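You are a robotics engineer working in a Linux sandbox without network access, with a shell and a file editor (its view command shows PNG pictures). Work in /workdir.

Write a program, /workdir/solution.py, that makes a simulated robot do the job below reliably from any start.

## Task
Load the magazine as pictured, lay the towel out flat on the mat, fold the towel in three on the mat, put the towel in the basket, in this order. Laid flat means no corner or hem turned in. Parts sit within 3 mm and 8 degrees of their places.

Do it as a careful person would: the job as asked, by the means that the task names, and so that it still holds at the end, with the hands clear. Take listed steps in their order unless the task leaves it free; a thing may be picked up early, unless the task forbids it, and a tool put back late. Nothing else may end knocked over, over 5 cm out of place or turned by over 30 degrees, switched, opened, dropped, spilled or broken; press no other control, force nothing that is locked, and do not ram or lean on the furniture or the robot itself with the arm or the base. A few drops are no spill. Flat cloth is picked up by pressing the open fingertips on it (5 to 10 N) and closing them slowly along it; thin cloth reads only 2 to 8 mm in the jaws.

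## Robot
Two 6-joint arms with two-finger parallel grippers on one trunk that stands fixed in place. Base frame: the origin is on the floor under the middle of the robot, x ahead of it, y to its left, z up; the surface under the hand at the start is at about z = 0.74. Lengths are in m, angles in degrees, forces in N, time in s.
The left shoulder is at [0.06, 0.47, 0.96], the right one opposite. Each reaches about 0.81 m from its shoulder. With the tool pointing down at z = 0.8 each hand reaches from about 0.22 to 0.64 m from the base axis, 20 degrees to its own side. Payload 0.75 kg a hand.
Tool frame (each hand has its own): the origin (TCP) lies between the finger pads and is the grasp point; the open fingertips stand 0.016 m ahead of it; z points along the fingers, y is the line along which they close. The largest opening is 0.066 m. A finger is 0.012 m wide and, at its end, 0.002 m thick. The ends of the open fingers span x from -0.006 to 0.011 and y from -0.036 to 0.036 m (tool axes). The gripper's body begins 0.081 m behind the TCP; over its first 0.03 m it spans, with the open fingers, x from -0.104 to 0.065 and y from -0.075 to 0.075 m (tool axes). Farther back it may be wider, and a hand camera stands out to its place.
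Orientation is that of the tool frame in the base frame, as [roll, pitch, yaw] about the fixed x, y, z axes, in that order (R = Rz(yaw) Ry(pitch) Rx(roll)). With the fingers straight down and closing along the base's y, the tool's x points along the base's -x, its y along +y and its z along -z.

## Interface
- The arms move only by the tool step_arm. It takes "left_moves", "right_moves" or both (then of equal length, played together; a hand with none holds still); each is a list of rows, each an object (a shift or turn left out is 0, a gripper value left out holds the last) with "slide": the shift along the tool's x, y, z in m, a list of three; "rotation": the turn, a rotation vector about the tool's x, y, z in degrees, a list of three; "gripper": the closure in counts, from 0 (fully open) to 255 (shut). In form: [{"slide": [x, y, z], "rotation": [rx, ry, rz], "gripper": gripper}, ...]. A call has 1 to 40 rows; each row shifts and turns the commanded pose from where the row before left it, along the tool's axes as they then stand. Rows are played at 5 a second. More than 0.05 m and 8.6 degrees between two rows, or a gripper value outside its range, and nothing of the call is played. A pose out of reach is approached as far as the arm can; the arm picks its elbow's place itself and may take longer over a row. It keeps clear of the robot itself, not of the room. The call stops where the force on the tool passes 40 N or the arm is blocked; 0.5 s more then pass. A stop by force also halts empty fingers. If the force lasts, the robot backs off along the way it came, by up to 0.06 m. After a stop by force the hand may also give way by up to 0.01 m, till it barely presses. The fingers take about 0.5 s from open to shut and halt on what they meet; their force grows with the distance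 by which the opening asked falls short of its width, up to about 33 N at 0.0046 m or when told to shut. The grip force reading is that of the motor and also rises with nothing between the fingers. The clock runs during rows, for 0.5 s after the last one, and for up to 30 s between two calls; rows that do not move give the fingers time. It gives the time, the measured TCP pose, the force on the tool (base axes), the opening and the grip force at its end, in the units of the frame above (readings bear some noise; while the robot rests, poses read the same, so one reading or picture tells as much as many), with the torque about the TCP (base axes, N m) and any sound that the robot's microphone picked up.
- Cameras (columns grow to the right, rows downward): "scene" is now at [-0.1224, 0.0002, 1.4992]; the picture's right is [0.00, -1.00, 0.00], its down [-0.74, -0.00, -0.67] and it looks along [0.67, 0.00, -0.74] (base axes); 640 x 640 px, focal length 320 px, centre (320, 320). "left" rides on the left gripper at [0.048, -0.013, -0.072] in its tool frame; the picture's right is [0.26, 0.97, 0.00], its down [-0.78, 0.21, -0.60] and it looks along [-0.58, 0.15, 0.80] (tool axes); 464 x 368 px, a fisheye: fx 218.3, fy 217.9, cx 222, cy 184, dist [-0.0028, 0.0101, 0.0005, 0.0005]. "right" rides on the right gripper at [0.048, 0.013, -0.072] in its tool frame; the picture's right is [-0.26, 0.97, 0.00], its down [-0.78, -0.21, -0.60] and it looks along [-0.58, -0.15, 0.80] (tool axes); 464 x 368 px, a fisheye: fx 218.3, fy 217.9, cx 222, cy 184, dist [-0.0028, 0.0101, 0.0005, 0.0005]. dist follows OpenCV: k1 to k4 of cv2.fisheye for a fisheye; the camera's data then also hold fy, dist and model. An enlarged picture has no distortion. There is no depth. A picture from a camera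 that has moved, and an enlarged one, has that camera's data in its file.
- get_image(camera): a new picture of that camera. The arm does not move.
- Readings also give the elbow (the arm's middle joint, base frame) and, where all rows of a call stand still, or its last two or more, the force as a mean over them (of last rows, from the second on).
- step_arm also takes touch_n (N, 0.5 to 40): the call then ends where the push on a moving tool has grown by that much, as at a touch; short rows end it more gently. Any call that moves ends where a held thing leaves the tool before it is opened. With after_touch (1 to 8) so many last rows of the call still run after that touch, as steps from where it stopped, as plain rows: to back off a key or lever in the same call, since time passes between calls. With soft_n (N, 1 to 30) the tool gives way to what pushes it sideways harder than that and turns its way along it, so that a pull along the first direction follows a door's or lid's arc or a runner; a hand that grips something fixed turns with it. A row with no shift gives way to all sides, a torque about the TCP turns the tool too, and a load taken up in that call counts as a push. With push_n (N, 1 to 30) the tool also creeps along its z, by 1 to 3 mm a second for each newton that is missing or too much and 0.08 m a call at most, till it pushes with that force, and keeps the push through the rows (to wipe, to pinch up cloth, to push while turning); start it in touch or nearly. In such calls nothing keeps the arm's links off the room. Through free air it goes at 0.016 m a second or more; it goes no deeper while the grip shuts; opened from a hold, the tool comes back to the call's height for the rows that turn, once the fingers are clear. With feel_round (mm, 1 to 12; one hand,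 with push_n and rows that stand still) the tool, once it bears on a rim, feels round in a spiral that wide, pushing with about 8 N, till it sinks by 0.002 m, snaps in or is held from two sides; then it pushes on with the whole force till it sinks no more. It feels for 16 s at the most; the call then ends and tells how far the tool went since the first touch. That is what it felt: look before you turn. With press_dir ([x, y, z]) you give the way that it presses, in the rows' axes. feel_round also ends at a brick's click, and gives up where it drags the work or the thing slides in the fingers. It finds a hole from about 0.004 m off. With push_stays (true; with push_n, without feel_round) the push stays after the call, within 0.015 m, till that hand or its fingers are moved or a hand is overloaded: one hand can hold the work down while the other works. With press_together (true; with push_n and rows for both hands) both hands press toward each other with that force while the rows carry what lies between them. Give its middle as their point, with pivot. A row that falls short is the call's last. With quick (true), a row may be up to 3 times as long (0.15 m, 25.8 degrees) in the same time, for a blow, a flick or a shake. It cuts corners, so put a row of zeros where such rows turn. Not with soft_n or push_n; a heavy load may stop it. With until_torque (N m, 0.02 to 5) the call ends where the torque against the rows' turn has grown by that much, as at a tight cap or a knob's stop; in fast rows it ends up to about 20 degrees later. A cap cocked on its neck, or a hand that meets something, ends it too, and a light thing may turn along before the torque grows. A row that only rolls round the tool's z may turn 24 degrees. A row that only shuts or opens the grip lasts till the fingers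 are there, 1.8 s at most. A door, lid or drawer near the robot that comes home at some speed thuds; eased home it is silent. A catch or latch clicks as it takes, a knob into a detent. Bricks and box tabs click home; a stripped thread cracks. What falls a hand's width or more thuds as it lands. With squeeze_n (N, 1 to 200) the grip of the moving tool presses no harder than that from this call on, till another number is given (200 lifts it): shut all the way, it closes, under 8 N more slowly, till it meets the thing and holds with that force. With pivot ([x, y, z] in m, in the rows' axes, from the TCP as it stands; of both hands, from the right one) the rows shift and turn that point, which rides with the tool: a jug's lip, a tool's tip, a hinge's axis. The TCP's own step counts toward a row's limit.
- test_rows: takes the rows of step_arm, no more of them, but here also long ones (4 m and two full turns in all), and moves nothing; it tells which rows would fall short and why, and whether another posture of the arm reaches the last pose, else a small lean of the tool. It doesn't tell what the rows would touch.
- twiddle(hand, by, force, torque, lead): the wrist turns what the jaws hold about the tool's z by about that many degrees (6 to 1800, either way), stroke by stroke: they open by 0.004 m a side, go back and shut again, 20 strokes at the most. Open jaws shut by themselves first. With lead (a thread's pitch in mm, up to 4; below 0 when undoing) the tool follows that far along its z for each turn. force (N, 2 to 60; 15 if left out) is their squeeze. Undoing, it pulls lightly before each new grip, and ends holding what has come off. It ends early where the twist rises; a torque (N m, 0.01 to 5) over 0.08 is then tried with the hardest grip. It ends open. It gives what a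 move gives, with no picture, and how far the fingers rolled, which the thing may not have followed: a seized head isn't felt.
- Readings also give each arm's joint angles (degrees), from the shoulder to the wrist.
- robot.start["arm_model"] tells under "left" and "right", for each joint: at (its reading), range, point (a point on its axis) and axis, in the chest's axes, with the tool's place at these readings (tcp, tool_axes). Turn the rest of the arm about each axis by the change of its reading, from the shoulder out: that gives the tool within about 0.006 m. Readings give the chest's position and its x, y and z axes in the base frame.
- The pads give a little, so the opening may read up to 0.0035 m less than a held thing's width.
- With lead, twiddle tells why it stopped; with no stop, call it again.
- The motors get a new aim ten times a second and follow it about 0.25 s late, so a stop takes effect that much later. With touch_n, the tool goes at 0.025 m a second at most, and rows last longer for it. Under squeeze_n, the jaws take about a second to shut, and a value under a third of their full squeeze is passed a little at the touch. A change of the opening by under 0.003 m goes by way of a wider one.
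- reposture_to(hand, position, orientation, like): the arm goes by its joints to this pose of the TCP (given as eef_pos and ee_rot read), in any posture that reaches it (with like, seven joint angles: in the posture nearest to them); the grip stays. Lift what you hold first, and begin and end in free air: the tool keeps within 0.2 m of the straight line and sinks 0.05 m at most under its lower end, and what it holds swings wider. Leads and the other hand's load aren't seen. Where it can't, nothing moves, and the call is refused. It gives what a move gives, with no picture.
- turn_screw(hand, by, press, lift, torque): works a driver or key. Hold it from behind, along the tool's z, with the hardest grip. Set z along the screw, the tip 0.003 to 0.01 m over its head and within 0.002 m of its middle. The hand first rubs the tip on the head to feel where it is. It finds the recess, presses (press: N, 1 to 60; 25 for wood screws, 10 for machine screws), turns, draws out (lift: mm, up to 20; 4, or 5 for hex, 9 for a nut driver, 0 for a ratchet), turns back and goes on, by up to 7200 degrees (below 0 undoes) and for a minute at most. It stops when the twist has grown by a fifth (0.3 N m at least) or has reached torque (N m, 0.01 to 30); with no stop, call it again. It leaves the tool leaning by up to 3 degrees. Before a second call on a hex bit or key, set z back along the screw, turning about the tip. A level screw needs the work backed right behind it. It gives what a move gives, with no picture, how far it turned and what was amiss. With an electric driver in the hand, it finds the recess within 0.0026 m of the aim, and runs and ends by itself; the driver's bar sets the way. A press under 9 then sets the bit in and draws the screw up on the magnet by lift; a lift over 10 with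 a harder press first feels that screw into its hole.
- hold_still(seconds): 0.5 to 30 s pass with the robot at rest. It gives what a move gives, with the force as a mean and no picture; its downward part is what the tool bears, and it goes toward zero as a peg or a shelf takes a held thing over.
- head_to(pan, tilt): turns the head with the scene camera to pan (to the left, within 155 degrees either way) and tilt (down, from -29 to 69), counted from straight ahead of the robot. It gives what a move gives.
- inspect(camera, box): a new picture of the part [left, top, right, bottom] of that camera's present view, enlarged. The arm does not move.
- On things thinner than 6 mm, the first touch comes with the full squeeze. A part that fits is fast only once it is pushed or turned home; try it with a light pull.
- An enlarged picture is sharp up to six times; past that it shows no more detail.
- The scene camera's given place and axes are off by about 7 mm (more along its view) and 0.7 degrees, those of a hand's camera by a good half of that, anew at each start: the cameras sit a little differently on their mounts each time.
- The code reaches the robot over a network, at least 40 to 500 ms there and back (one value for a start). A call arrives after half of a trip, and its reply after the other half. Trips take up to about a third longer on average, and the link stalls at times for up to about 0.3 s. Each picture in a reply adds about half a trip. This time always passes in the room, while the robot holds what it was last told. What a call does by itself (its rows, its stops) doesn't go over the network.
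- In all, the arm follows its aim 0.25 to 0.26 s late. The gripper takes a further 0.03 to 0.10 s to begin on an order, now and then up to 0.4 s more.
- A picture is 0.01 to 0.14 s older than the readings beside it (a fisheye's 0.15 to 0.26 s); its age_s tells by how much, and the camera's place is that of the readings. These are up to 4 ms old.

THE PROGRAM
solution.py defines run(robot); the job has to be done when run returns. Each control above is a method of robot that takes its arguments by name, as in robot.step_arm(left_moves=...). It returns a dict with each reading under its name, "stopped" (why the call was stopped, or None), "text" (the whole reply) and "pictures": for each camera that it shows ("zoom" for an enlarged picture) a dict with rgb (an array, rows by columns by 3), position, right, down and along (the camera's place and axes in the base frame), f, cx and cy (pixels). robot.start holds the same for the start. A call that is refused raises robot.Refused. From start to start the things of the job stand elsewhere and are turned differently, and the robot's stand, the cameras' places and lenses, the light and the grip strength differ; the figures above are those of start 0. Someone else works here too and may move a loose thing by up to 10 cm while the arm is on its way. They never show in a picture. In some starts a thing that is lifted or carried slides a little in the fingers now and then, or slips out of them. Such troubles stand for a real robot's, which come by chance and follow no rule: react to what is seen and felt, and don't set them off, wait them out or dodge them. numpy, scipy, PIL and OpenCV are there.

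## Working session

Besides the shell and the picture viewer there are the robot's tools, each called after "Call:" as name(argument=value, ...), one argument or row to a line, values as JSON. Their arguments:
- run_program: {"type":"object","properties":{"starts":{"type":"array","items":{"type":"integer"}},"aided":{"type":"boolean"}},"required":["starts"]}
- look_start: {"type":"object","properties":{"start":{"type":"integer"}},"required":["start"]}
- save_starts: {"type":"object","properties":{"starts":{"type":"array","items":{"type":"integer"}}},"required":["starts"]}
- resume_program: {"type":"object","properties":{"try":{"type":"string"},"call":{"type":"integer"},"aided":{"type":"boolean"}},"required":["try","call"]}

Start 0 reads:
time_s: 0.0
left_eef_pos: [0.3223, 0.1477, 1.0657]
left_ee_rot: [179.5, -0.4, 179.9]
left_contact_force: [-0.3, 0.5, 0.5]
left_ft_torque: [0.01, -0.03, -0.01]
left_grip_width: 0.066
left_gripper_force: 0.2
left_joint angles: [50.9, 11.6, 0.0, 73.8, 0.0, 95.2, 50.8]
left_elbow: [0.135, 0.378, 1.242]
right_eef_pos: [0.3269, -0.1364, 1.0084]
right_ee_rot: [-179.5, -0.4, -179.9]
right_contact_force: [-0.2, -0.7, -0.7]
right_ft_torque: [0.03, 0.01, -0.01]
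right_grip_width: 0.066
right_gripper_force: 0.0
right_joint angles: [51.3, 14.1, 0.0, 81.4, 0.1, 85.2, 51.1]
right_elbow: [0.1421, -0.3679, 1.2369]
chest position: [-0.0002, -0.0001, 0.96]
chest axes: [[1.0, 0.0, 0.0], [0.0, 1.0, 0.0], [0.0, 0.0, 1.0]]
head pan, tilt: [0.1, 47.7]
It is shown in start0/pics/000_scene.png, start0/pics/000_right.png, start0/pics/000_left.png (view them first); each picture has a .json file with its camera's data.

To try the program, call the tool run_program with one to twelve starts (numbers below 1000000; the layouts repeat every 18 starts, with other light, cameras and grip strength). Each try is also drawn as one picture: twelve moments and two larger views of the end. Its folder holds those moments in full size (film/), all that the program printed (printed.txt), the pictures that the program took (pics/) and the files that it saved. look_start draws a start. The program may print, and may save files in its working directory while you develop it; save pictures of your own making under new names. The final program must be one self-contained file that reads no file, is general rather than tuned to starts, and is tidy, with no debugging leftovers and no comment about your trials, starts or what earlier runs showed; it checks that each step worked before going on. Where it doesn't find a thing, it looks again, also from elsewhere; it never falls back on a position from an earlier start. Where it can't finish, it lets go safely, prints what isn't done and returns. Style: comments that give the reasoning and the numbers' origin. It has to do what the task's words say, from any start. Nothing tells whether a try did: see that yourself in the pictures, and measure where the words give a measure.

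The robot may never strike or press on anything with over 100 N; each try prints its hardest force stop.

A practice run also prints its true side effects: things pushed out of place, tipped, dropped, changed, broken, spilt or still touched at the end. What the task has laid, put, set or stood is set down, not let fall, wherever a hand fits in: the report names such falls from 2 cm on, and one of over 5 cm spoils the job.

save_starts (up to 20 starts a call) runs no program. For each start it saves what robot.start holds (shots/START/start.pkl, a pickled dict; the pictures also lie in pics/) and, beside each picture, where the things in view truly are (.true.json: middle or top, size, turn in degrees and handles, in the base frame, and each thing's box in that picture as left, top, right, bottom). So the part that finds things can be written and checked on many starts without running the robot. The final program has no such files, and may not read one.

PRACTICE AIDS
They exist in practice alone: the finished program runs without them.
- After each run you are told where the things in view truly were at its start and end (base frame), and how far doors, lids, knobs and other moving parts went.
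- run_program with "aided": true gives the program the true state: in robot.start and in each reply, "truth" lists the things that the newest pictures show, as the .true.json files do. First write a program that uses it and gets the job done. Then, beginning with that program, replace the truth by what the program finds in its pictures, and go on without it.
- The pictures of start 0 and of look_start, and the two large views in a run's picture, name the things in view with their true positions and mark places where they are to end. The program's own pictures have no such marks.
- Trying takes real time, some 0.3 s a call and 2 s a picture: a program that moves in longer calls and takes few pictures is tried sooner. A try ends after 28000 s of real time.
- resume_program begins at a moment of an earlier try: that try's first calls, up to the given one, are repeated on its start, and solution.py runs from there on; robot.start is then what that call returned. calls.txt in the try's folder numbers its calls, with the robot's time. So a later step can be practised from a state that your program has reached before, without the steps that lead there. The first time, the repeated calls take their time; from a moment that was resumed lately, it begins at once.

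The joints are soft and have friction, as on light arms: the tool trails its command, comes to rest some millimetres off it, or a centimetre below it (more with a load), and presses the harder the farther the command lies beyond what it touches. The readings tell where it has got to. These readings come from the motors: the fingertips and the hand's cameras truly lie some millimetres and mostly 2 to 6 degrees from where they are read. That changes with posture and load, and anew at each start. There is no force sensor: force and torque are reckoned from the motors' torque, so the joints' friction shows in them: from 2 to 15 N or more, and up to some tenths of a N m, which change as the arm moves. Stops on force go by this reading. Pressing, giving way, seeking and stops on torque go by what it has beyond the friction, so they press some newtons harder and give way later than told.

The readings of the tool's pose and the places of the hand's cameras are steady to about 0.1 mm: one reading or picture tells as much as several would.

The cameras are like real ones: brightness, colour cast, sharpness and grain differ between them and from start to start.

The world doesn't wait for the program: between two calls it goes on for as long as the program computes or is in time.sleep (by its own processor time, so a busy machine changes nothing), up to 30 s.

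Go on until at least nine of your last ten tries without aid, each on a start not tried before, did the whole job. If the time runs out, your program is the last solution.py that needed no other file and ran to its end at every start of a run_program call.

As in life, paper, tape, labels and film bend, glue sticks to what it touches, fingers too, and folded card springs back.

```bash
cd /workdir; ls -laR . | head -50; cat start0/pics/*.json; nproc; free -g; python3 -c "import cv2, scipy, numpy; print(cv2.__version__, scipy.__version__, numpy.__version__)"; pip list 2>/dev/null
```

```text
.:
total 16
drwxr-xr-x  4 agent agent 4096 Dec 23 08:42 .
drwxr-xr-x 22 root  root  4096 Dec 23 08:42 ..
drwxr-xr-x  2 agent agent 4096 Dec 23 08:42 pics
drwxr-xr-x  3 agent agent 4096 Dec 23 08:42 start0

./pics:
total 8
drwxr-xr-x 2 agent agent 4096 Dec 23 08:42 .
drwxr-xr-x 4 agent agent 4096 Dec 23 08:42 ..

./start0:
total 12
drwxr-xr-x 3 agent agent 4096 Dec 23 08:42 .
drwxr-xr-x 4 agent agent 4096 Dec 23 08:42 ..
drwxr-xr-x 2 agent agent 4096 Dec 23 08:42 pics

./start0/pics:
total 1156
drwxr-xr-x 2 agent agent   4096 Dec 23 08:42 .
drwxr-xr-x 3 agent agent   4096 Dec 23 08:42 ..
-rw-r--r-- 1 agent agent    274 Jan  1  1970 000_left.json
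-rw-r--r-- 1 agent agent 245796 Jan  1  1970 000_left.png
-rw-r--r-- 1 agent agent    276 Jan  1  1970 000_right.json
-rw-r--r-- 1 agent agent 269380 Jan  1  1970 000_right.png
-rw-r--r-- 1 agent agent    195 Jan  1  1970 000_scene.json
-rw-r--r-- 1 agent agent 642665 Jan  1  1970 000_scene.png
{"position": [0.2741, 0.1332, 1.1377], "right": [-0.2531, 0.9674, 0.0102], "down": [0.7797, 0.1977, 0.5943], "along": [0.5729, 0.1583, -0.8042], "f": 218.3, "cx": 222.0, "cy": 184.0, "fy": 217.9, "dist": [-0.0028, 0.0101, 0.0005, 0.0005], "model": "fisheye", "age_s": 0.197}{"position": [0.2796, -0.1232, 1.0814], "right": [0.2555, 0.9667, -0.0091], "down": [0.7796, -0.2005, 0.5932], "along": [0.5717, -0.1587, -0.805], "f": 218.3, "cx": 222.0, "cy": 184.0, "fy": 217.9, "dist": [-0.0028, 0.0101, 0.0005, 0.0005], "model": "fisheye", "age_s": 0.216}{"position": [-0.1224, 0.0002, 1.4992], "right": [0.002, -1.0, 0.0], "down": [-0.7401, -0.0015, -0.6725], "along": [0.6725, 0.0014, -0.7401], "f": 320.5, "cx": 320.0, "cy": 320.0, "age_s": 0.109}2
               total        used        free      shared  buff/cache   available
Mem:               3           0           3           0           0           3
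Swap:              0           0           0
4.12.0 1.16.1 2.3.5
```

View /workdir/start0/pics/000_scene.png

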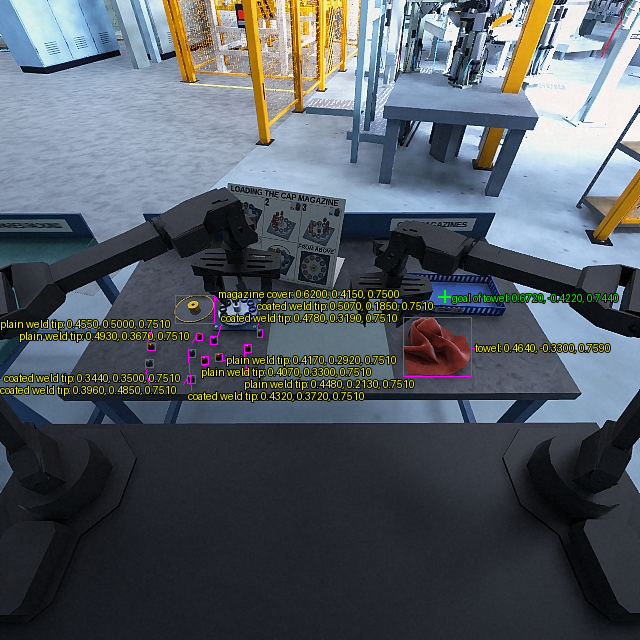

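View /workdir/start0/pics/000_right.png

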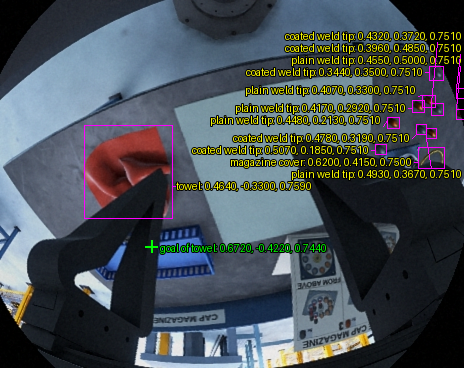

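View /workdir/start0/pics/000_left.png

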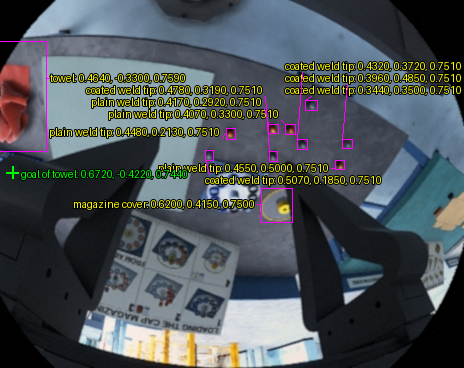

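Call:
save_starts(
  starts=[0,1,2,3,4,5,6,7,8,9,10,11,12,13,14,15,16,17],
)

```text
shots/0: start.pkl, pics/000_scene.true.json, pics/000_right.true.json, pics/000_left.true.json
shots/1: start.pkl, pics/000_scene.true.json, pics/000_right.true.json, pics/000_left.true.json
shots/2: start.pkl, pics/000_scene.true.json, pics/000_right.true.json, pics/000_left.true.json
shots/3: start.pkl, pics/000_scene.true.json, pics/000_right.true.json, pics/000_left.true.json
shots/4: start.pkl, pics/000_scene.true.json, pics/000_right.true.json, pics/000_left.true.json
shots/5: start.pkl, pics/000_scene.true.json, pics/000_right.true.json, pics/000_left.true.json
shots/6: start.pkl, pics/000_scene.true.json, pics/000_right.true.json, pics/000_left.true.json
shots/7: start.pkl, pics/000_scene.true.json, pics/000_right.true.json, pics/000_left.true.json
shots/8: start.pkl, pics/000_scene.true.json, pics/000_right.true.json, pics/000_left.true.json
shots/9: start.pkl, pics/000_scene.true.json, pics/000_right.true.json, pics/000_left.true.json
shots/10: start.pkl, pics/000_scene.true.json, pics/000_right.true.json, pics/000_left.true.json
shots/11: start.pkl, pics/000_scene.true.json, pics/000_right.true.json, pics/000_left.true.json
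shots/12: start.pkl, pics/000_scene.true.json, pics/000_right.true.json, pics/000_left.true.json
shots/13: start.pkl, pics/000_scene.true.json, pics/000_right.true.json, pics/000_left.true.json
shots/14: start.pkl, pics/000_scene.true.json, pics/000_right.true.json, pics/000_left.true.json
shots/15: start.pkl, pics/000_scene.true.json, pics/000_right.true.json, pics/000_left.true.json
shots/16: start.pkl, pics/000_scene.true.json, pics/000_right.true.json, pics/000_left.true.json
shots/17: start.pkl, pics/000_scene.true.json, pics/000_right.true.json, pics/000_left.true.json
```

```bash
cd /workdir; ls shots/0 shots/0/pics; cat shots/0/pics/000_scene.true.json; python3 -c "
import pickle
s=pickle.load(open('shots/0/start.pkl','rb'))
for k,v in s.items():
    if k=='pictures':
        for c,p in v.items(): print(c,{a:(b if a!='rgb' else b.shape) for a,b in p.items()})
    else: print(k,':',v)
"
python3 -c "
from PIL import Image
for b in range(2):
    W=Image.new('RGB',(1800,1080))
    for i in range(9):
        im=Image.open(f'shots/{b*9+i}/pics/000_scene.png').crop((70,160,570,460)).resize((600,360),Image.LANCZOS)
        W.paste(im,(i%3*600,i//3*360))
    W.save(f'm{b}.png')
"
```

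```text
shots/0:
pics
start.pkl

shots/0/pics:
000_left.json
000_left.png
000_left.true.json
000_right.json
000_right.png
000_right.true.json
000_scene.json
000_scene.png
000_scene.true.json
{"time_s": 0.0, "things": [{"name": "plain weld tip", "centre": [0.448, 0.213, 0.751], "size": [0.016, 0.016, 0.023], "yaw": 18.0, "tilt": 0, "foot_top_z": [0.74, 0.763], "box": [244, 344, 251, 352]}, {"name": "plain weld tip", "centre": [0.493, 0.367, 0.751], "size": [0.016, 0.016, 0.023], "yaw": -99.0, "tilt": 0, "foot_top_z": [0.74, 0.763], "box": [196, 333, 202, 340]}, {"name": "plain weld tip", "centre": [0.407, 0.33, 0.751], "size": [0.016, 0.016, 0.023], "yaw": 72.0, "tilt": 0, "foot_top_z": [0.74, 0.763], "box": [201, 356, 208, 364]}, {"name": "plain weld tip", "centre": [0.455, 0.5, 0.751], "size": [0.016, 0.016, 0.023], "yaw": 86.0, "tilt": 0, "foot_top_z": [0.74, 0.763], "box": [147, 343, 155, 350]}, {"name": "plain weld tip", "centre": [0.417, 0.292, 0.751], "size": [0.016, 0.016, 0.023], "yaw": 19.0, "tilt": 0, "foot_top_z": [0.74, 0.763], "box": [215, 353, 222, 361]}, {"name": "coated weld tip", "centre": [0.507, 0.185, 0.751], "size": [0.016, 0.016, 0.023], "yaw": -117.0, "tilt": 0, "foot_top_z": [0.74, 0.763], "box": [257, 329, 262, 337]}, {"name": "coated weld tip", "centre": [0.344, 0.35, 0.751], "size": [0.016, 0.016, 0.023], "yaw": -109.0, "tilt": 0, "foot_top_z": [0.74, 0.763], "box": [187, 375, 195, 383]}, {"name": "coated weld tip", "centre": [0.396, 0.485, 0.751], "size": [0.016, 0.016, 0.023], "yaw": -16.0, "tilt": 0, "foot_top_z": [0.74, 0.763], "box": [145, 359, 153, 367]}, {"name": "coated weld tip", "centre": [0.432, 0.372, 0.751], "size": [0.016, 0.016, 0.023], "yaw": 55.0, "tilt": 0, "foot_top_z": [0.74, 0.763], "box": [188, 349, 195, 357]}, {"name": "coated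 weld tip", "centre": [0.478, 0.319, 0.751], "size": [0.016, 0.016, 0.023], "yaw": 169.0, "tilt": 0, "foot_top_z": [0.74, 0.763], "box": [210, 336, 217, 344]}, {"name": "magazine cover", "centre": [0.62, 0.415, 0.75], "size": [0.122, 0.116, 0.02], "yaw": 9.0, "tilt": 0, "foot_top_z": [0.74, 0.76], "box": [175, 295, 214, 323]}, {"name": "towel", "centre": [0.464, -0.33, 0.759], "corners": [[0.53, -0.293, 0.777], [0.361, -0.245, 0.741], [0.376, -0.401, 0.76], [0.496, -0.441, 0.748]], "top_z": 0.795, "own_corners": [[0.489, -0.303, 0.741], [0.511, -0.411, 0.741], [0.496, -0.441, 0.748], [0.361, -0.245, 0.741]], "lies_open": 0.35, "box": [403, 317, 471, 376]}, {"name": "mat", "top": [0.52, -0.025, 0.744], "size": [0.36, 0.36], "yaw": -90.0}, {"name": "basket", "top": [0.672, -0.422, 0.744], "size": [0.338, 0.148], "yaw": -93.0}]}stopped : None
text : time_s: 0.0
left_eef_pos: [0.3223, 0.1477, 1.0657]
left_ee_rot: [179.5, -0.4, 179.9]
left_contact_force: [-0.3, 0.5, 0.5]
left_ft_torque: [0.01, -0.03, -0.01]
left_grip_width: 0.066
left_gripper_force: 0.2
left_joint angles: [50.9, 11.6, 0.0, 73.8, 0.0, 95.2, 50.8]
left_elbow: [0.135, 0.378, 1.242]
right_eef_pos: [0.3269, -0.1364, 1.0084]
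right_ee_rot: [-179.5, -0.4, -179.9]
right_contact_force: [-0.2, -0.7, -0.7]
right_ft_torque: [0.03, 0.01, -0.01]
right_grip_width: 0.066
right_gripper_force: 0.0
right_joint angles: [51.3, 14.1, 0.0, 81.4, 0.1, 85.2, 51.1]
right_elbow: [0.1421, -0.3679, 1.2369]
chest position: [-0.0002, -0.0001, 0.96]
chest axes: [[1.0, 0.0, 0.0], [0.0, 1.0, 0.0], [0.0, 0.0, 1.0]]
head pan, tilt: [0.1, 47.7]
time_s : 0.0
left_eef_pos : [0.3223, 0.1477, 1.0657]
left_ee_rot : [179.5, -0.4, 179.9]
left_contact_force : [-0.3, 0.5, 0.5]
left_ft_torque : [0.01, -0.03, -0.01]
left_grip_width : 0.066
left_gripper_force : 0.2
left_joint angles : [50.9, 11.6, 0.0, 73.8, 0.0, 95.2, 50.8]
left_elbow : [0.135, 0.378, 1.242]
right_eef_pos : [0.3269, -0.1364, 1.0084]
right_ee_rot : [-179.5, -0.4, -179.9]
right_contact_force : [-0.2, -0.7, -0.7]
right_ft_torque : [0.03, 0.01, -0.01]
right_grip_width : 0.066
right_gripper_force : 0.0
right_joint angles : [51.3, 14.1, 0.0, 81.4, 0.1, 85.2, 51.1]
right_elbow : [0.1421, -0.3679, 1.2369]
chest position : [-0.0002, -0.0001, 0.96]
chest axes : [[1.0, 0.0, 0.0], [0.0, 1.0, 0.0], [0.0, 0.0, 1.0]]
head pan, tilt : [0.1, 47.7]
scene {'position': array([-1.2240e-01,  2.0000e-04,  1.4992e+00]), 'right': array([ 0.002, -1.   ,  0.   ]), 'down': array([-0.7401, -0.0015, -0.6725]), 'along': array([ 0.6725,  0.0014, -0.7401]), 'f': 320.5, 'cx': 320.0, 'cy': 320.0, 'age_s': 0.109, 'rgb': (640, 640, 3)}
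right {'position': array([ 0.2796, -0.1232,  1.0814]), 'right': array([ 0.2555,  0.9667, -0.0091]), 'down': array([ 0.7796, -0.2005,  0.5932]), 'along': array([ 0.5717, -0.1587, -0.805 ]), 'f': 218.3, 'cx': 222.0, 'cy': 184.0, 'fy': 217.9, 'dist': array([-0.0028,  0.0101,  0.0005,  0.0005]), 'model': 'fisheye', 'age_s': 0.216, 'rgb': (368, 464, 3)}
left {'position': array([0.2741, 0.1332, 1.1377]), 'right': array([-0.2531,  0.9674,  0.0102]), 'down': array([0.7797, 0.1977, 0.5943]), 'along': array([ 0.5729,  0.1583, -0.8042]), 'f': 218.3, 'cx': 222.0, 'cy': 184.0, 'fy': 217.9, 'dist': array([-0.0028,  0.0101,  0.0005,  0.0005]), 'model': 'fisheye', 'age_s': 0.197, 'rgb': (368, 464, 3)}
arm_model : {'left': {'at': [50.88, 11.64, 0.0, 73.84, 0.0, 95.19, 50.76], 'range': [[-175.0, 175.0], [-104.0, 70.0], [0.0, 0.0], [2.0, 178.0], [-175.0, 175.0], [-105.0, 126.0], [-175.0, 175.0]], 'point': [[0.06, 0.47, -0.048], [0.06, 0.47, 0.0], [0.06, 0.47, 0.0], [0.135, 0.3778, 0.2818], [0.2608, 0.2231, 0.2976], [0.3237, 0.1458, 0.3055], [0.3229, 0.1467, 0.2007]], 'axis': [[0.0, 0.0, -1.0], [0.7758, 0.631, 0.0], [0.0, 0.0, 0.0], [0.7758, 0.631, 0.0], [-0.629, 0.7734, -0.0788], [0.7758, 0.631, 0.0001], [0.0073, -0.0091, 0.9999]], 'slides': [False, False, False, False, False, False, False], 'tcp': [0.3223, 0.1476, 0.1057], 'tool_axes': [[-1.0, 0.0013, 0.0066], [0.0013, 1.0, 0.0091], [-0.0065, 0.0091, -0.9999]]}, 'right': {'at': [51.31, 14.07, 0.0, 81.37, 0.07, 85.2, 51.15], 'range': [[-175.0, 175.0], [-104.0, 70.0], [0.0, 0.0], [2.0, 178.0], [-175.0, 175.0], [-105.0, 126.0], [-175.0, 175.0]], 'point': [[0.06, -0.47, -0.0481], [0.06, -0.47, 0.0], [0.06, -0.47, 0.0], [0.1417, -0.368, 0.2765], [0.2662, -0.2126, 0.2576], [0.3284, -0.1349, 0.2481], [0.3276, -0.1357, 0.1434]], 'axis': [[0.0, 0.0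, 1.0], [-0.7805, 0.6251, 0.0], [0.0, 0.0, 0.0], [-0.7805, 0.6251, 0.0], [0.6223, 0.777, -0.0948], [-0.7804, 0.6252, 0.0012], [-0.0079, -0.008, -0.9999]], 'slides': [False, False, False, False, False, False, False], 'tcp': [0.3269, -0.1365, 0.0484], 'tool_axes': [[-1.0, -0.0018, 0.0071], [-0.0019, 1.0, -0.008], [-0.0071, -0.008, -0.9999]]}}
```

View /workdir/m0.png

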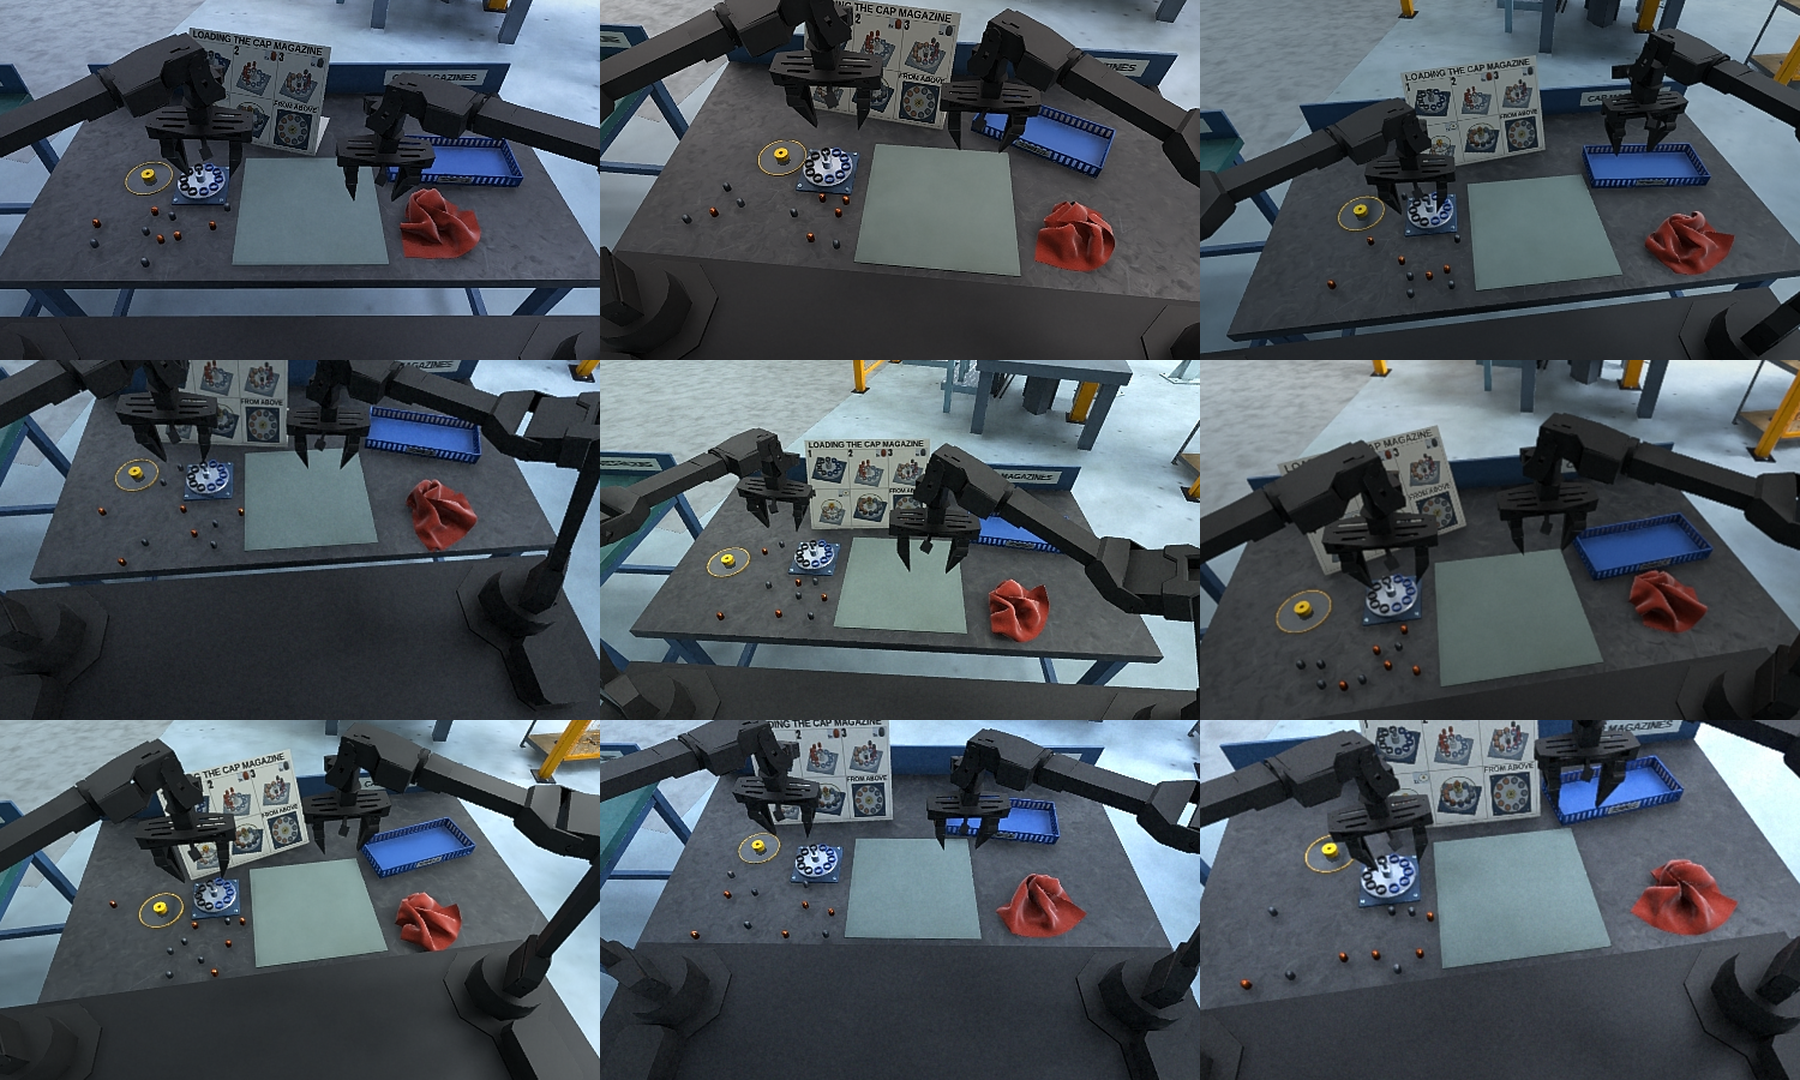

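View /workdir/m1.png

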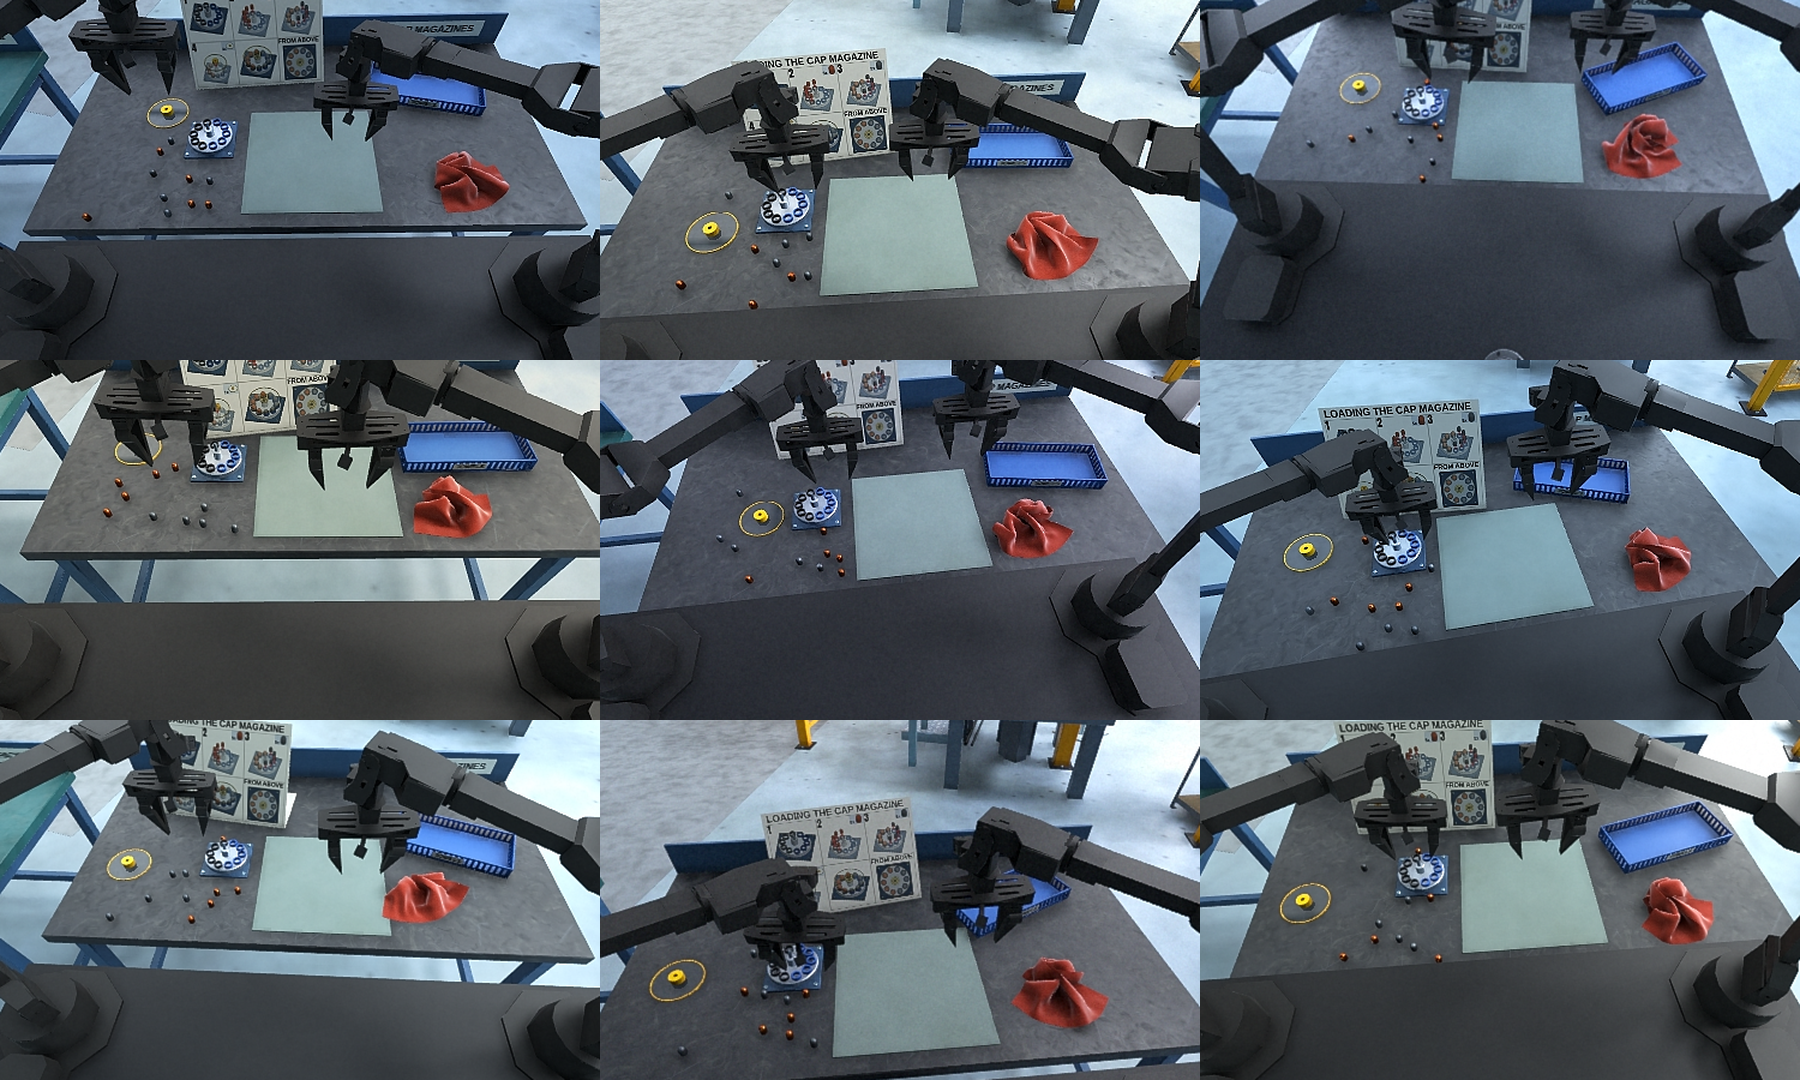

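```bash
cd /workdir; python3 - <<'E'
import json,pickle,numpy as np
for i in range(18):
    t=json.load(open(f'shots/{i}/pics/000_scene.true.json'))['things']
    s=pickle.load(open(f'shots/{i}/start.pkl','rb'))
    print(i, 'cam',s['pictures']['scene']['position'],s['pictures']['scene']['f'],s['head pan, tilt'],s['chest position'],s['left_eef_pos'],s['right_eef_pos'])
    tips=np.array([x['centre'] for x in t if 'tip' in x['name']])
    d=np.linalg.norm(tips[:,None]-tips[None],axis=2)+np.eye(len(tips))
    print('   tips',len(tips),tips.min(0),tips.max(0),d.min().round(3))
    for x in t:
        if 'tip' not in x['name']: print('   ',{k:v for k,v in x.items() if k not in('box','corners','own_corners')})
E
cat > solution.py <<'E'
import numpy as np
from PIL import Image
from scipy.spatial.transform import Rotation as Rot
def save(p,n):
    Image.fromarray(np.asarray(p['rgb']).astype(np.uint8)).save(n+'.png')
def run(robot):
    s=robot.start
    print([a for a in dir(robot) if not a.startswith('_')])
    r=robot.step_arm(left_moves=[{'slide':[0.005,0.04,-0.005]}]*10,right_moves=[{'slide':[0.005,-0.04,-0.005]}]*10)
    print(r['text']); print(r.keys(), r['pictures'].keys())
    r=robot.get_image(camera='scene');print(r['text'])
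    for i,b in enumerate([[220,175,355,310],[222,195,292,255],[262,195,342,255],[222,235,292,295],[275,235,345,295],[205,280,270,345],[160,275,225,340],[140,320,270,400],[390,260,520,390]]):
        r=robot.inspect(camera='scene',box=b)
        print(r['text'],{k:(v if k!='rgb' else v.shape) for k,v in r['pictures']['zoom'].items()})
E
```

```text
0 cam [-1.2240e-01  2.0000e-04  1.4992e+00] 320.5 [0.1, 47.7] [-0.0002, -0.0001, 0.96] [0.3223, 0.1477, 1.0657] [0.3269, -0.1364, 1.0084]
   tips 10 [0.344 0.185 0.751] [0.507 0.5   0.751] 0.039
    {'name': 'magazine cover', 'centre': [0.62, 0.415, 0.75], 'size': [0.122, 0.116, 0.02], 'yaw': 9.0, 'tilt': 0, 'foot_top_z': [0.74, 0.76]}
    {'name': 'towel', 'centre': [0.464, -0.33, 0.759], 'top_z': 0.795, 'lies_open': 0.35}
    {'name': 'mat', 'top': [0.52, -0.025, 0.744], 'size': [0.36, 0.36], 'yaw': -90.0}
    {'name': 'basket', 'top': [0.672, -0.422, 0.744], 'size': [0.338, 0.148], 'yaw': -93.0}
1 cam [-0.128   0.0074  1.4921] 318.0 [5.4, 52.7] [-0.0, -0.0001, 0.96] [0.3127, 0.1681, 1.0942] [0.3466, -0.0727, 1.028]
   tips 10 [0.277 0.199 0.751] [0.41  0.56  0.751] 0.04
    {'name': 'magazine cover', 'centre': [0.528, 0.396, 0.75], 'size': [0.122, 0.116, 0.02], 'yaw': -57.0, 'tilt': 0, 'foot_top_z': [0.74, 0.76]}
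    {'name': 'towel', 'centre': [0.36, -0.33, 0.757], 'top_z': 0.792, 'lies_open': 0.28}
    {'name': 'mat', 'top': [0.42, -0.025, 0.744], 'size': [0.36, 0.36], 'yaw': -90.0}
    {'name': 'basket', 'top': [0.679, -0.298, 0.744], 'size': [0.338, 0.148], 'yaw': -115.0}
2 cam [-0.1213 -0.0108  1.5022] 290.9 [-7.2, 45.7] [-0.0, 0.0001, 0.9602] [0.3411, 0.0934, 1.0003] [0.3985, -0.3311, 1.0572]
   tips 10 [0.299 0.042 0.751] [0.615 0.342 0.751] 0.044
    {'name': 'magazine cover', 'centre': [0.57, 0.309, 0.75], 'size': [0.122, 0.116, 0.02], 'yaw': 13.0, 'tilt': 0, 'foot_top_z': [0.74, 0.76]}
    {'name': 'towel', 'centre': [0.374, -0.55, 0.758], 'top_z': 0.793, 'lies_open': 0.34}
    {'name': 'mat', 'top': [0.47, -0.175, 0.744], 'size': [0.36, 0.36], 'yaw': -90.0}
    {'name': 'basket', 'top': [0.651, -0.55, 0.744], 'size': [0.338, 0.148], 'yaw': -95.0}
3 cam [-0.1378 -0.0057  1.4812] 268.3 [-4.7, 61.0] [-0.0002, 0.0002, 0.96] [0.3142, 0.1636, 1.0616] [0.3411, -0.0946, 1.0023]
   tips 10 [0.277 0.113 0.751] [0.597 0.503 0.751] 0.063
    {'name': 'magazine cover', 'centre': [0.583, 0.434, 0.75], 'size': [0.122, 0.116, 0.02], 'yaw': 178.0, 'tilt': 0, 'foot_top_z': [0.74, 0.76]}
    {'name': 'towel', 'centre': [0.388, -0.435, 0.759], 'top_z': 0.798, 'lies_open': 0.36}
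    {'name': 'mat', 'top': [0.47, -0.075, 0.744], 'size': [0.36, 0.36], 'yaw': -90.0}
    {'name': 'basket', 'top': [0.676, -0.469, 0.744], 'size': [0.338, 0.148], 'yaw': -106.0}
4 cam [-0.1202  0.0044  1.5029] 269.0 [2.9, 45.2] [-0.0, 0.0002, 0.9601] [0.4392, 0.3016, 1.0191] [0.2892, -0.0281, 1.0646]
   tips 10 [0.353 0.247 0.751] [0.643 0.518 0.751] 0.049
    {'name': 'magazine cover', 'centre': [0.56, 0.587, 0.75], 'size': [0.122, 0.116, 0.02], 'yaw': 166.0, 'tilt': 0, 'foot_top_z': [0.74, 0.76]}
    {'name': 'towel', 'centre': [0.432, -0.29, 0.757], 'top_z': 0.795, 'lies_open': 0.31}
    {'name': 'mat', 'top': [0.52, 0.025, 0.744], 'size': [0.36, 0.36], 'yaw': -90.0}
    {'name': 'basket', 'top': [0.755, -0.368, 0.744], 'size': [0.338, 0.148], 'yaw': -97.0}
5 cam [-0.1218 -0.0136  1.5018] 305.4 [-9.0, 46.0] [-0.0002, 0.0002, 0.96] [0.2771, 0.0875, 1.0606] [0.3168, -0.1586, 1.0609]
   tips 10 [0.272 0.103 0.751] [0.389 0.352 0.751] 0.038
    {'name': 'magazine cover', 'centre': [0.489, 0.378, 0.75], 'size': [0.122, 0.116, 0.02], 'yaw': -173.0, 'tilt': 0, 'foot_top_z': [0.74, 0.76]}
    {'name': 'towel', 'centre': [0.385, -0.507, 0.76], 'top_z': 0.799, 'lies_open': 0.29}
    {'name': 'mat', 'top': [0.42, -0.125, 0.744], 'size': [0.36, 0.36], 'yaw': -90.0}
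    {'name': 'basket', 'top': [0.564, -0.529, 0.744], 'size': [0.338, 0.148], 'yaw': -85.0}
6 cam [-0.1226 -0.0115  1.4794] 262.7 [-7.8, 54.3] [0.0, 0.0001, 0.9599] [0.27, 0.1058, 1.0835] [0.3147, -0.1622, 1.0761]
   tips 10 [0.238 0.084 0.751] [0.508 0.467 0.751] 0.043
    {'name': 'magazine cover', 'centre': [0.471, 0.324, 0.75], 'size': [0.122, 0.116, 0.02], 'yaw': -87.0, 'tilt': 0, 'foot_top_z': [0.74, 0.76]}
    {'name': 'towel', 'centre': [0.328, -0.431, 0.756], 'top_z': 0.791, 'lies_open': 0.32}
    {'name': 'mat', 'top': [0.42, -0.125, 0.744], 'size': [0.36, 0.36], 'yaw': -90.0}
    {'name': 'basket', 'top': [0.61, -0.516, 0.744], 'size': [0.338, 0.148], 'yaw': -79.0}
7 cam [-1.3360e-01  1.4000e-03  1.4852e+00] 262.8 [1.1, 57.8] [0.0, -0.0001, 0.9601] [0.3466, 0.2341, 1.0215] [0.3342, -0.1162, 1.0023]
   tips 10 [0.24  0.197 0.751] [0.442 0.545 0.751] 0.067
    {'name': 'magazine cover', 'centre': [0.555, 0.456, 0.75], 'size': [0.122, 0.116, 0.02], 'yaw': 59.0, 'tilt': 0, 'foot_top_z': [0.74, 0.76]}
    {'name': 'towel', 'centre': [0.359, -0.375, 0.758], 'top_z': 0.799, 'lies_open': 0.37}
    {'name': 'mat', 'top': [0.42, -0.025, 0.744], 'size': [0.36, 0.36], 'yaw': -90.0}
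    {'name': 'basket', 'top': [0.681, -0.318, 0.744], 'size': [0.338, 0.148], 'yaw': -97.0}
8 cam [-0.1322 -0.011   1.4876] 329.2 [-8.4, 56.0] [0.0001, -0.0, 0.96] [0.3389, 0.103, 0.9813] [0.3625, -0.2091, 1.0426]
   tips 10 [0.25  0.072 0.751] [0.434 0.442 0.751] 0.045
    {'name': 'magazine cover', 'centre': [0.601, 0.309, 0.75], 'size': [0.122, 0.116, 0.02], 'yaw': -152.0, 'tilt': 0, 'foot_top_z': [0.74, 0.76]}
    {'name': 'towel', 'centre': [0.351, -0.501, 0.759], 'top_z': 0.798, 'lies_open': 0.35}
    {'name': 'mat', 'top': [0.42, -0.125, 0.744], 'size': [0.36, 0.36], 'yaw': -90.0}
    {'name': 'basket', 'top': [0.715, -0.447, 0.744], 'size': [0.338, 0.148], 'yaw': -82.0}
9 cam [-1.3230e-01  2.0000e-04  1.4866e+00] 285.1 [0.2, 56.7] [0.0001, -0.0001, 0.9603] [0.3327, 0.254, 1.1109] [0.3397, -0.0979, 0.9803]
   tips 10 [0.281 0.238 0.751] [0.532 0.539 0.751] 0.044
    {'name': 'magazine cover', 'centre': [0.654, 0.415, 0.75], 'size': [0.122, 0.116, 0.02], 'yaw': -61.0, 'tilt': 0, 'foot_top_z': [0.74, 0.76]}
    {'name': 'towel', 'centre': [0.388, -0.425, 0.758], 'top_z': 0.795, 'lies_open': 0.31}
    {'name': 'mat', 'top': [0.47, -0.025, 0.744], 'size': [0.36, 0.36], 'yaw': -90.0}
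    {'name': 'basket', 'top': [0.738, -0.393, 0.744], 'size': [0.338, 0.148], 'yaw': -103.0}
10 cam [-0.1239 -0.0042  1.4972] 302.0 [-2.8, 49.1] [-0.0001, 0.0, 0.9601] [0.3173, 0.1578, 1.0372] [0.3413, -0.0933, 1.0228]
   tips 10 [0.225 0.184 0.751] [0.587 0.469 0.751] 0.037
    {'name': 'magazine cover', 'centre': [0.434, 0.442, 0.75], 'size': [0.122, 0.116, 0.02], 'yaw': 162.0, 'tilt': 0, 'foot_top_z': [0.74, 0.76]}
    {'name': 'towel', 'centre': [0.356, -0.396, 0.757], 'top_z': 0.791, 'lies_open': 0.33}
    {'name': 'mat', 'top': [0.42, -0.025, 0.744], 'size': [0.36, 0.36], 'yaw': -90.0}
    {'name': 'basket', 'top': [0.695, -0.384, 0.744], 'size': [0.338, 0.148], 'yaw': -93.0}
11 cam [-0.1413  0.0016  1.4779] 255.0 [1.4, 63.8] [-0.0, -0.0001, 0.96] [0.2694, 0.1076, 1.0868] [0.3772, -0.1805, 1.0144]
   tips 10 [0.235 0.199 0.751] [0.58  0.566 0.751] 0.046
    {'name': 'magazine cover', 'centre': [0.558, 0.476, 0.75], 'size': [0.122, 0.116, 0.02], 'yaw': -10.0, 'tilt': 0, 'foot_top_z': [0.74, 0.76]}
    {'name': 'towel', 'centre': [0.375, -0.376, 0.757], 'top_z': 0.795, 'lies_open': 0.37}
    {'name': 'mat', 'top': [0.42, -0.025, 0.744], 'size': [0.36, 0.36], 'yaw': -90.0}
    {'name': 'basket', 'top': [0.617, -0.42, 0.744], 'size': [0.338, 0.148], 'yaw': -66.0}
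    {'name': 'basket', 'centre': [0.617, -0.42, 0.76], 'size': [0.35, 0.16, 0.04], 'yaw': -66.0, 'tilt': 0, 'foot_top_z': [0.74, 0.78]}
12 cam [-1.3270e-01 -1.0000e-03  1.4862e+00] 314.8 [-0.8, 57.1] [0.0001, 0.0001, 0.9599] [0.3038, 0.1823, 1.0787] [0.2806, -0.0741, 1.0512]
   tips 10 [0.412 0.15  0.751] [0.618 0.468 0.751] 0.043
    {'name': 'magazine cover', 'centre': [0.699, 0.447, 0.75], 'size': [0.122, 0.116, 0.02], 'yaw': -59.0, 'tilt': 0, 'foot_top_z': [0.74, 0.76]}
    {'name': 'towel', 'centre': [0.484, -0.377, 0.758], 'top_z': 0.798, 'lies_open': 0.32}
    {'name': 'mat', 'top': [0.57, -0.075, 0.744], 'size': [0.36, 0.36], 'yaw': -90.0}
    {'name': 'basket', 'top': [0.686, -0.462, 0.744], 'size': [0.338, 0.148], 'yaw': -89.0}
13 cam [-0.1353 -0.0086  1.484 ] 263.8 [-6.8, 58.8] [0.0001, 0.0, 0.9601] [0.3485, 0.062, 1.0165] [0.3625, -0.2089, 1.0381]
   tips 9 [0.265 0.093 0.751] [0.413 0.425 0.751] 0.038
    {'name': 'magazine cover', 'centre': [0.477, 0.321, 0.75], 'size': [0.122, 0.116, 0.02], 'yaw': 6.0, 'tilt': 0, 'foot_top_z': [0.74, 0.76]}
    {'name': 'towel', 'centre': [0.359, -0.432, 0.758], 'top_z': 0.797, 'lies_open': 0.33}
    {'name': 'mat', 'top': [0.42, -0.125, 0.744], 'size': [0.36, 0.36], 'yaw': -90.0}
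    {'name': 'basket', 'top': [0.57, -0.549, 0.744], 'size': [0.338, 0.148], 'yaw': -99.0}
14 cam [-0.1287 -0.0145  1.4924] 288.7 [-10.5, 52.5] [0.0001, -0.0002, 0.96] [0.3388, 0.1035, 0.9806] [0.3031, -0.1822, 1.0871]
   tips 10 [0.233 0.078 0.751] [0.544 0.371 0.751] 0.055
    {'name': 'magazine cover', 'centre': [0.536, 0.406, 0.75], 'size': [0.122, 0.116, 0.02], 'yaw': -4.0, 'tilt': 0, 'foot_top_z': [0.74, 0.76]}
    {'name': 'towel', 'centre': [0.358, -0.502, 0.757], 'top_z': 0.796, 'lies_open': 0.32}
    {'name': 'mat', 'top': [0.42, -0.125, 0.744], 'size': [0.36, 0.36], 'yaw': -90.0}
    {'name': 'basket', 'top': [0.695, -0.384, 0.744], 'size': [0.338, 0.148], 'yaw': -110.0}
    {'name': 'leaflet', 'centre': [0.725, 0.106, 0.873], 'size': [0.42, 0.193, 0.265], 'yaw': -94.0, 'tilt': 0, 'foot_top_z': [0.74, 1.005]}
15 cam [-0.1299  0.0034  1.4894] 286.1 [2.5, 54.7] [-0.0, -0.0, 0.96] [0.3673, 0.2478, 1.0582] [0.2789, -0.0789, 1.0589]
   tips 9 [0.36  0.21  0.751] [0.523 0.534 0.751] 0.037
    {'name': 'magazine cover', 'centre': [0.558, 0.552, 0.75], 'size': [0.122, 0.116, 0.02], 'yaw': 118.0, 'tilt': 0, 'foot_top_z': [0.74, 0.76]}
    {'name': 'towel', 'centre': [0.486, -0.307, 0.755], 'top_z': 0.789, 'lies_open': 0.31}
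    {'name': 'mat', 'top': [0.52, -0.025, 0.744], 'size': [0.36, 0.36], 'yaw': -90.0}
    {'name': 'basket', 'top': [0.686, -0.422, 0.744], 'size': [0.338, 0.148], 'yaw': -110.0}
16 cam [-0.1176 -0.0072  1.5078] 325.4 [-4.6, 42.1] [0.0001, -0.0001, 0.9602] [0.3275, 0.1349, 1.0079] [0.3139, -0.1639, 1.0618]
   tips 10 [0.325 0.145 0.751] [0.594 0.42  0.751] 0.043
    {'name': 'magazine cover', 'centre': [0.529, 0.496, 0.75], 'size': [0.122, 0.116, 0.02], 'yaw': -38.0, 'tilt': 0, 'foot_top_z': [0.74, 0.76]}
    {'name': 'towel', 'centre': [0.425, -0.426, 0.759], 'top_z': 0.799, 'lies_open': 0.32}
    {'name': 'mat', 'top': [0.47, -0.075, 0.744], 'size': [0.36, 0.36], 'yaw': -90.0}
    {'name': 'basket', 'top': [0.751, -0.405, 0.744], 'size': [0.338, 0.148], 'yaw': -65.0}
17 cam [-0.1332 -0.0058  1.4858] 281.3 [-4.5, 57.4] [0.0001, -0.0001, 0.9601] [0.3327, 0.1216, 1.0046] [0.2684, -0.1103, 1.0647]
   tips 10 [0.226 0.111 0.751] [0.574 0.337 0.751] 0.044
    {'name': 'magazine cover', 'centre': [0.422, 0.467, 0.75], 'size': [0.122, 0.116, 0.02], 'yaw': -69.0, 'tilt': 0, 'foot_top_z': [0.74, 0.76]}
    {'name': 'towel', 'centre': [0.329, -0.49, 0.76], 'top_z': 0.799, 'lies_open': 0.3}
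    {'name': 'mat', 'top': [0.42, -0.125, 0.744], 'size': [0.36, 0.36], 'yaw': -90.0}
    {'name': 'basket', 'top': [0.575, -0.555, 0.744], 'size': [0.338, 0.148], 'yaw': -75.0}
```

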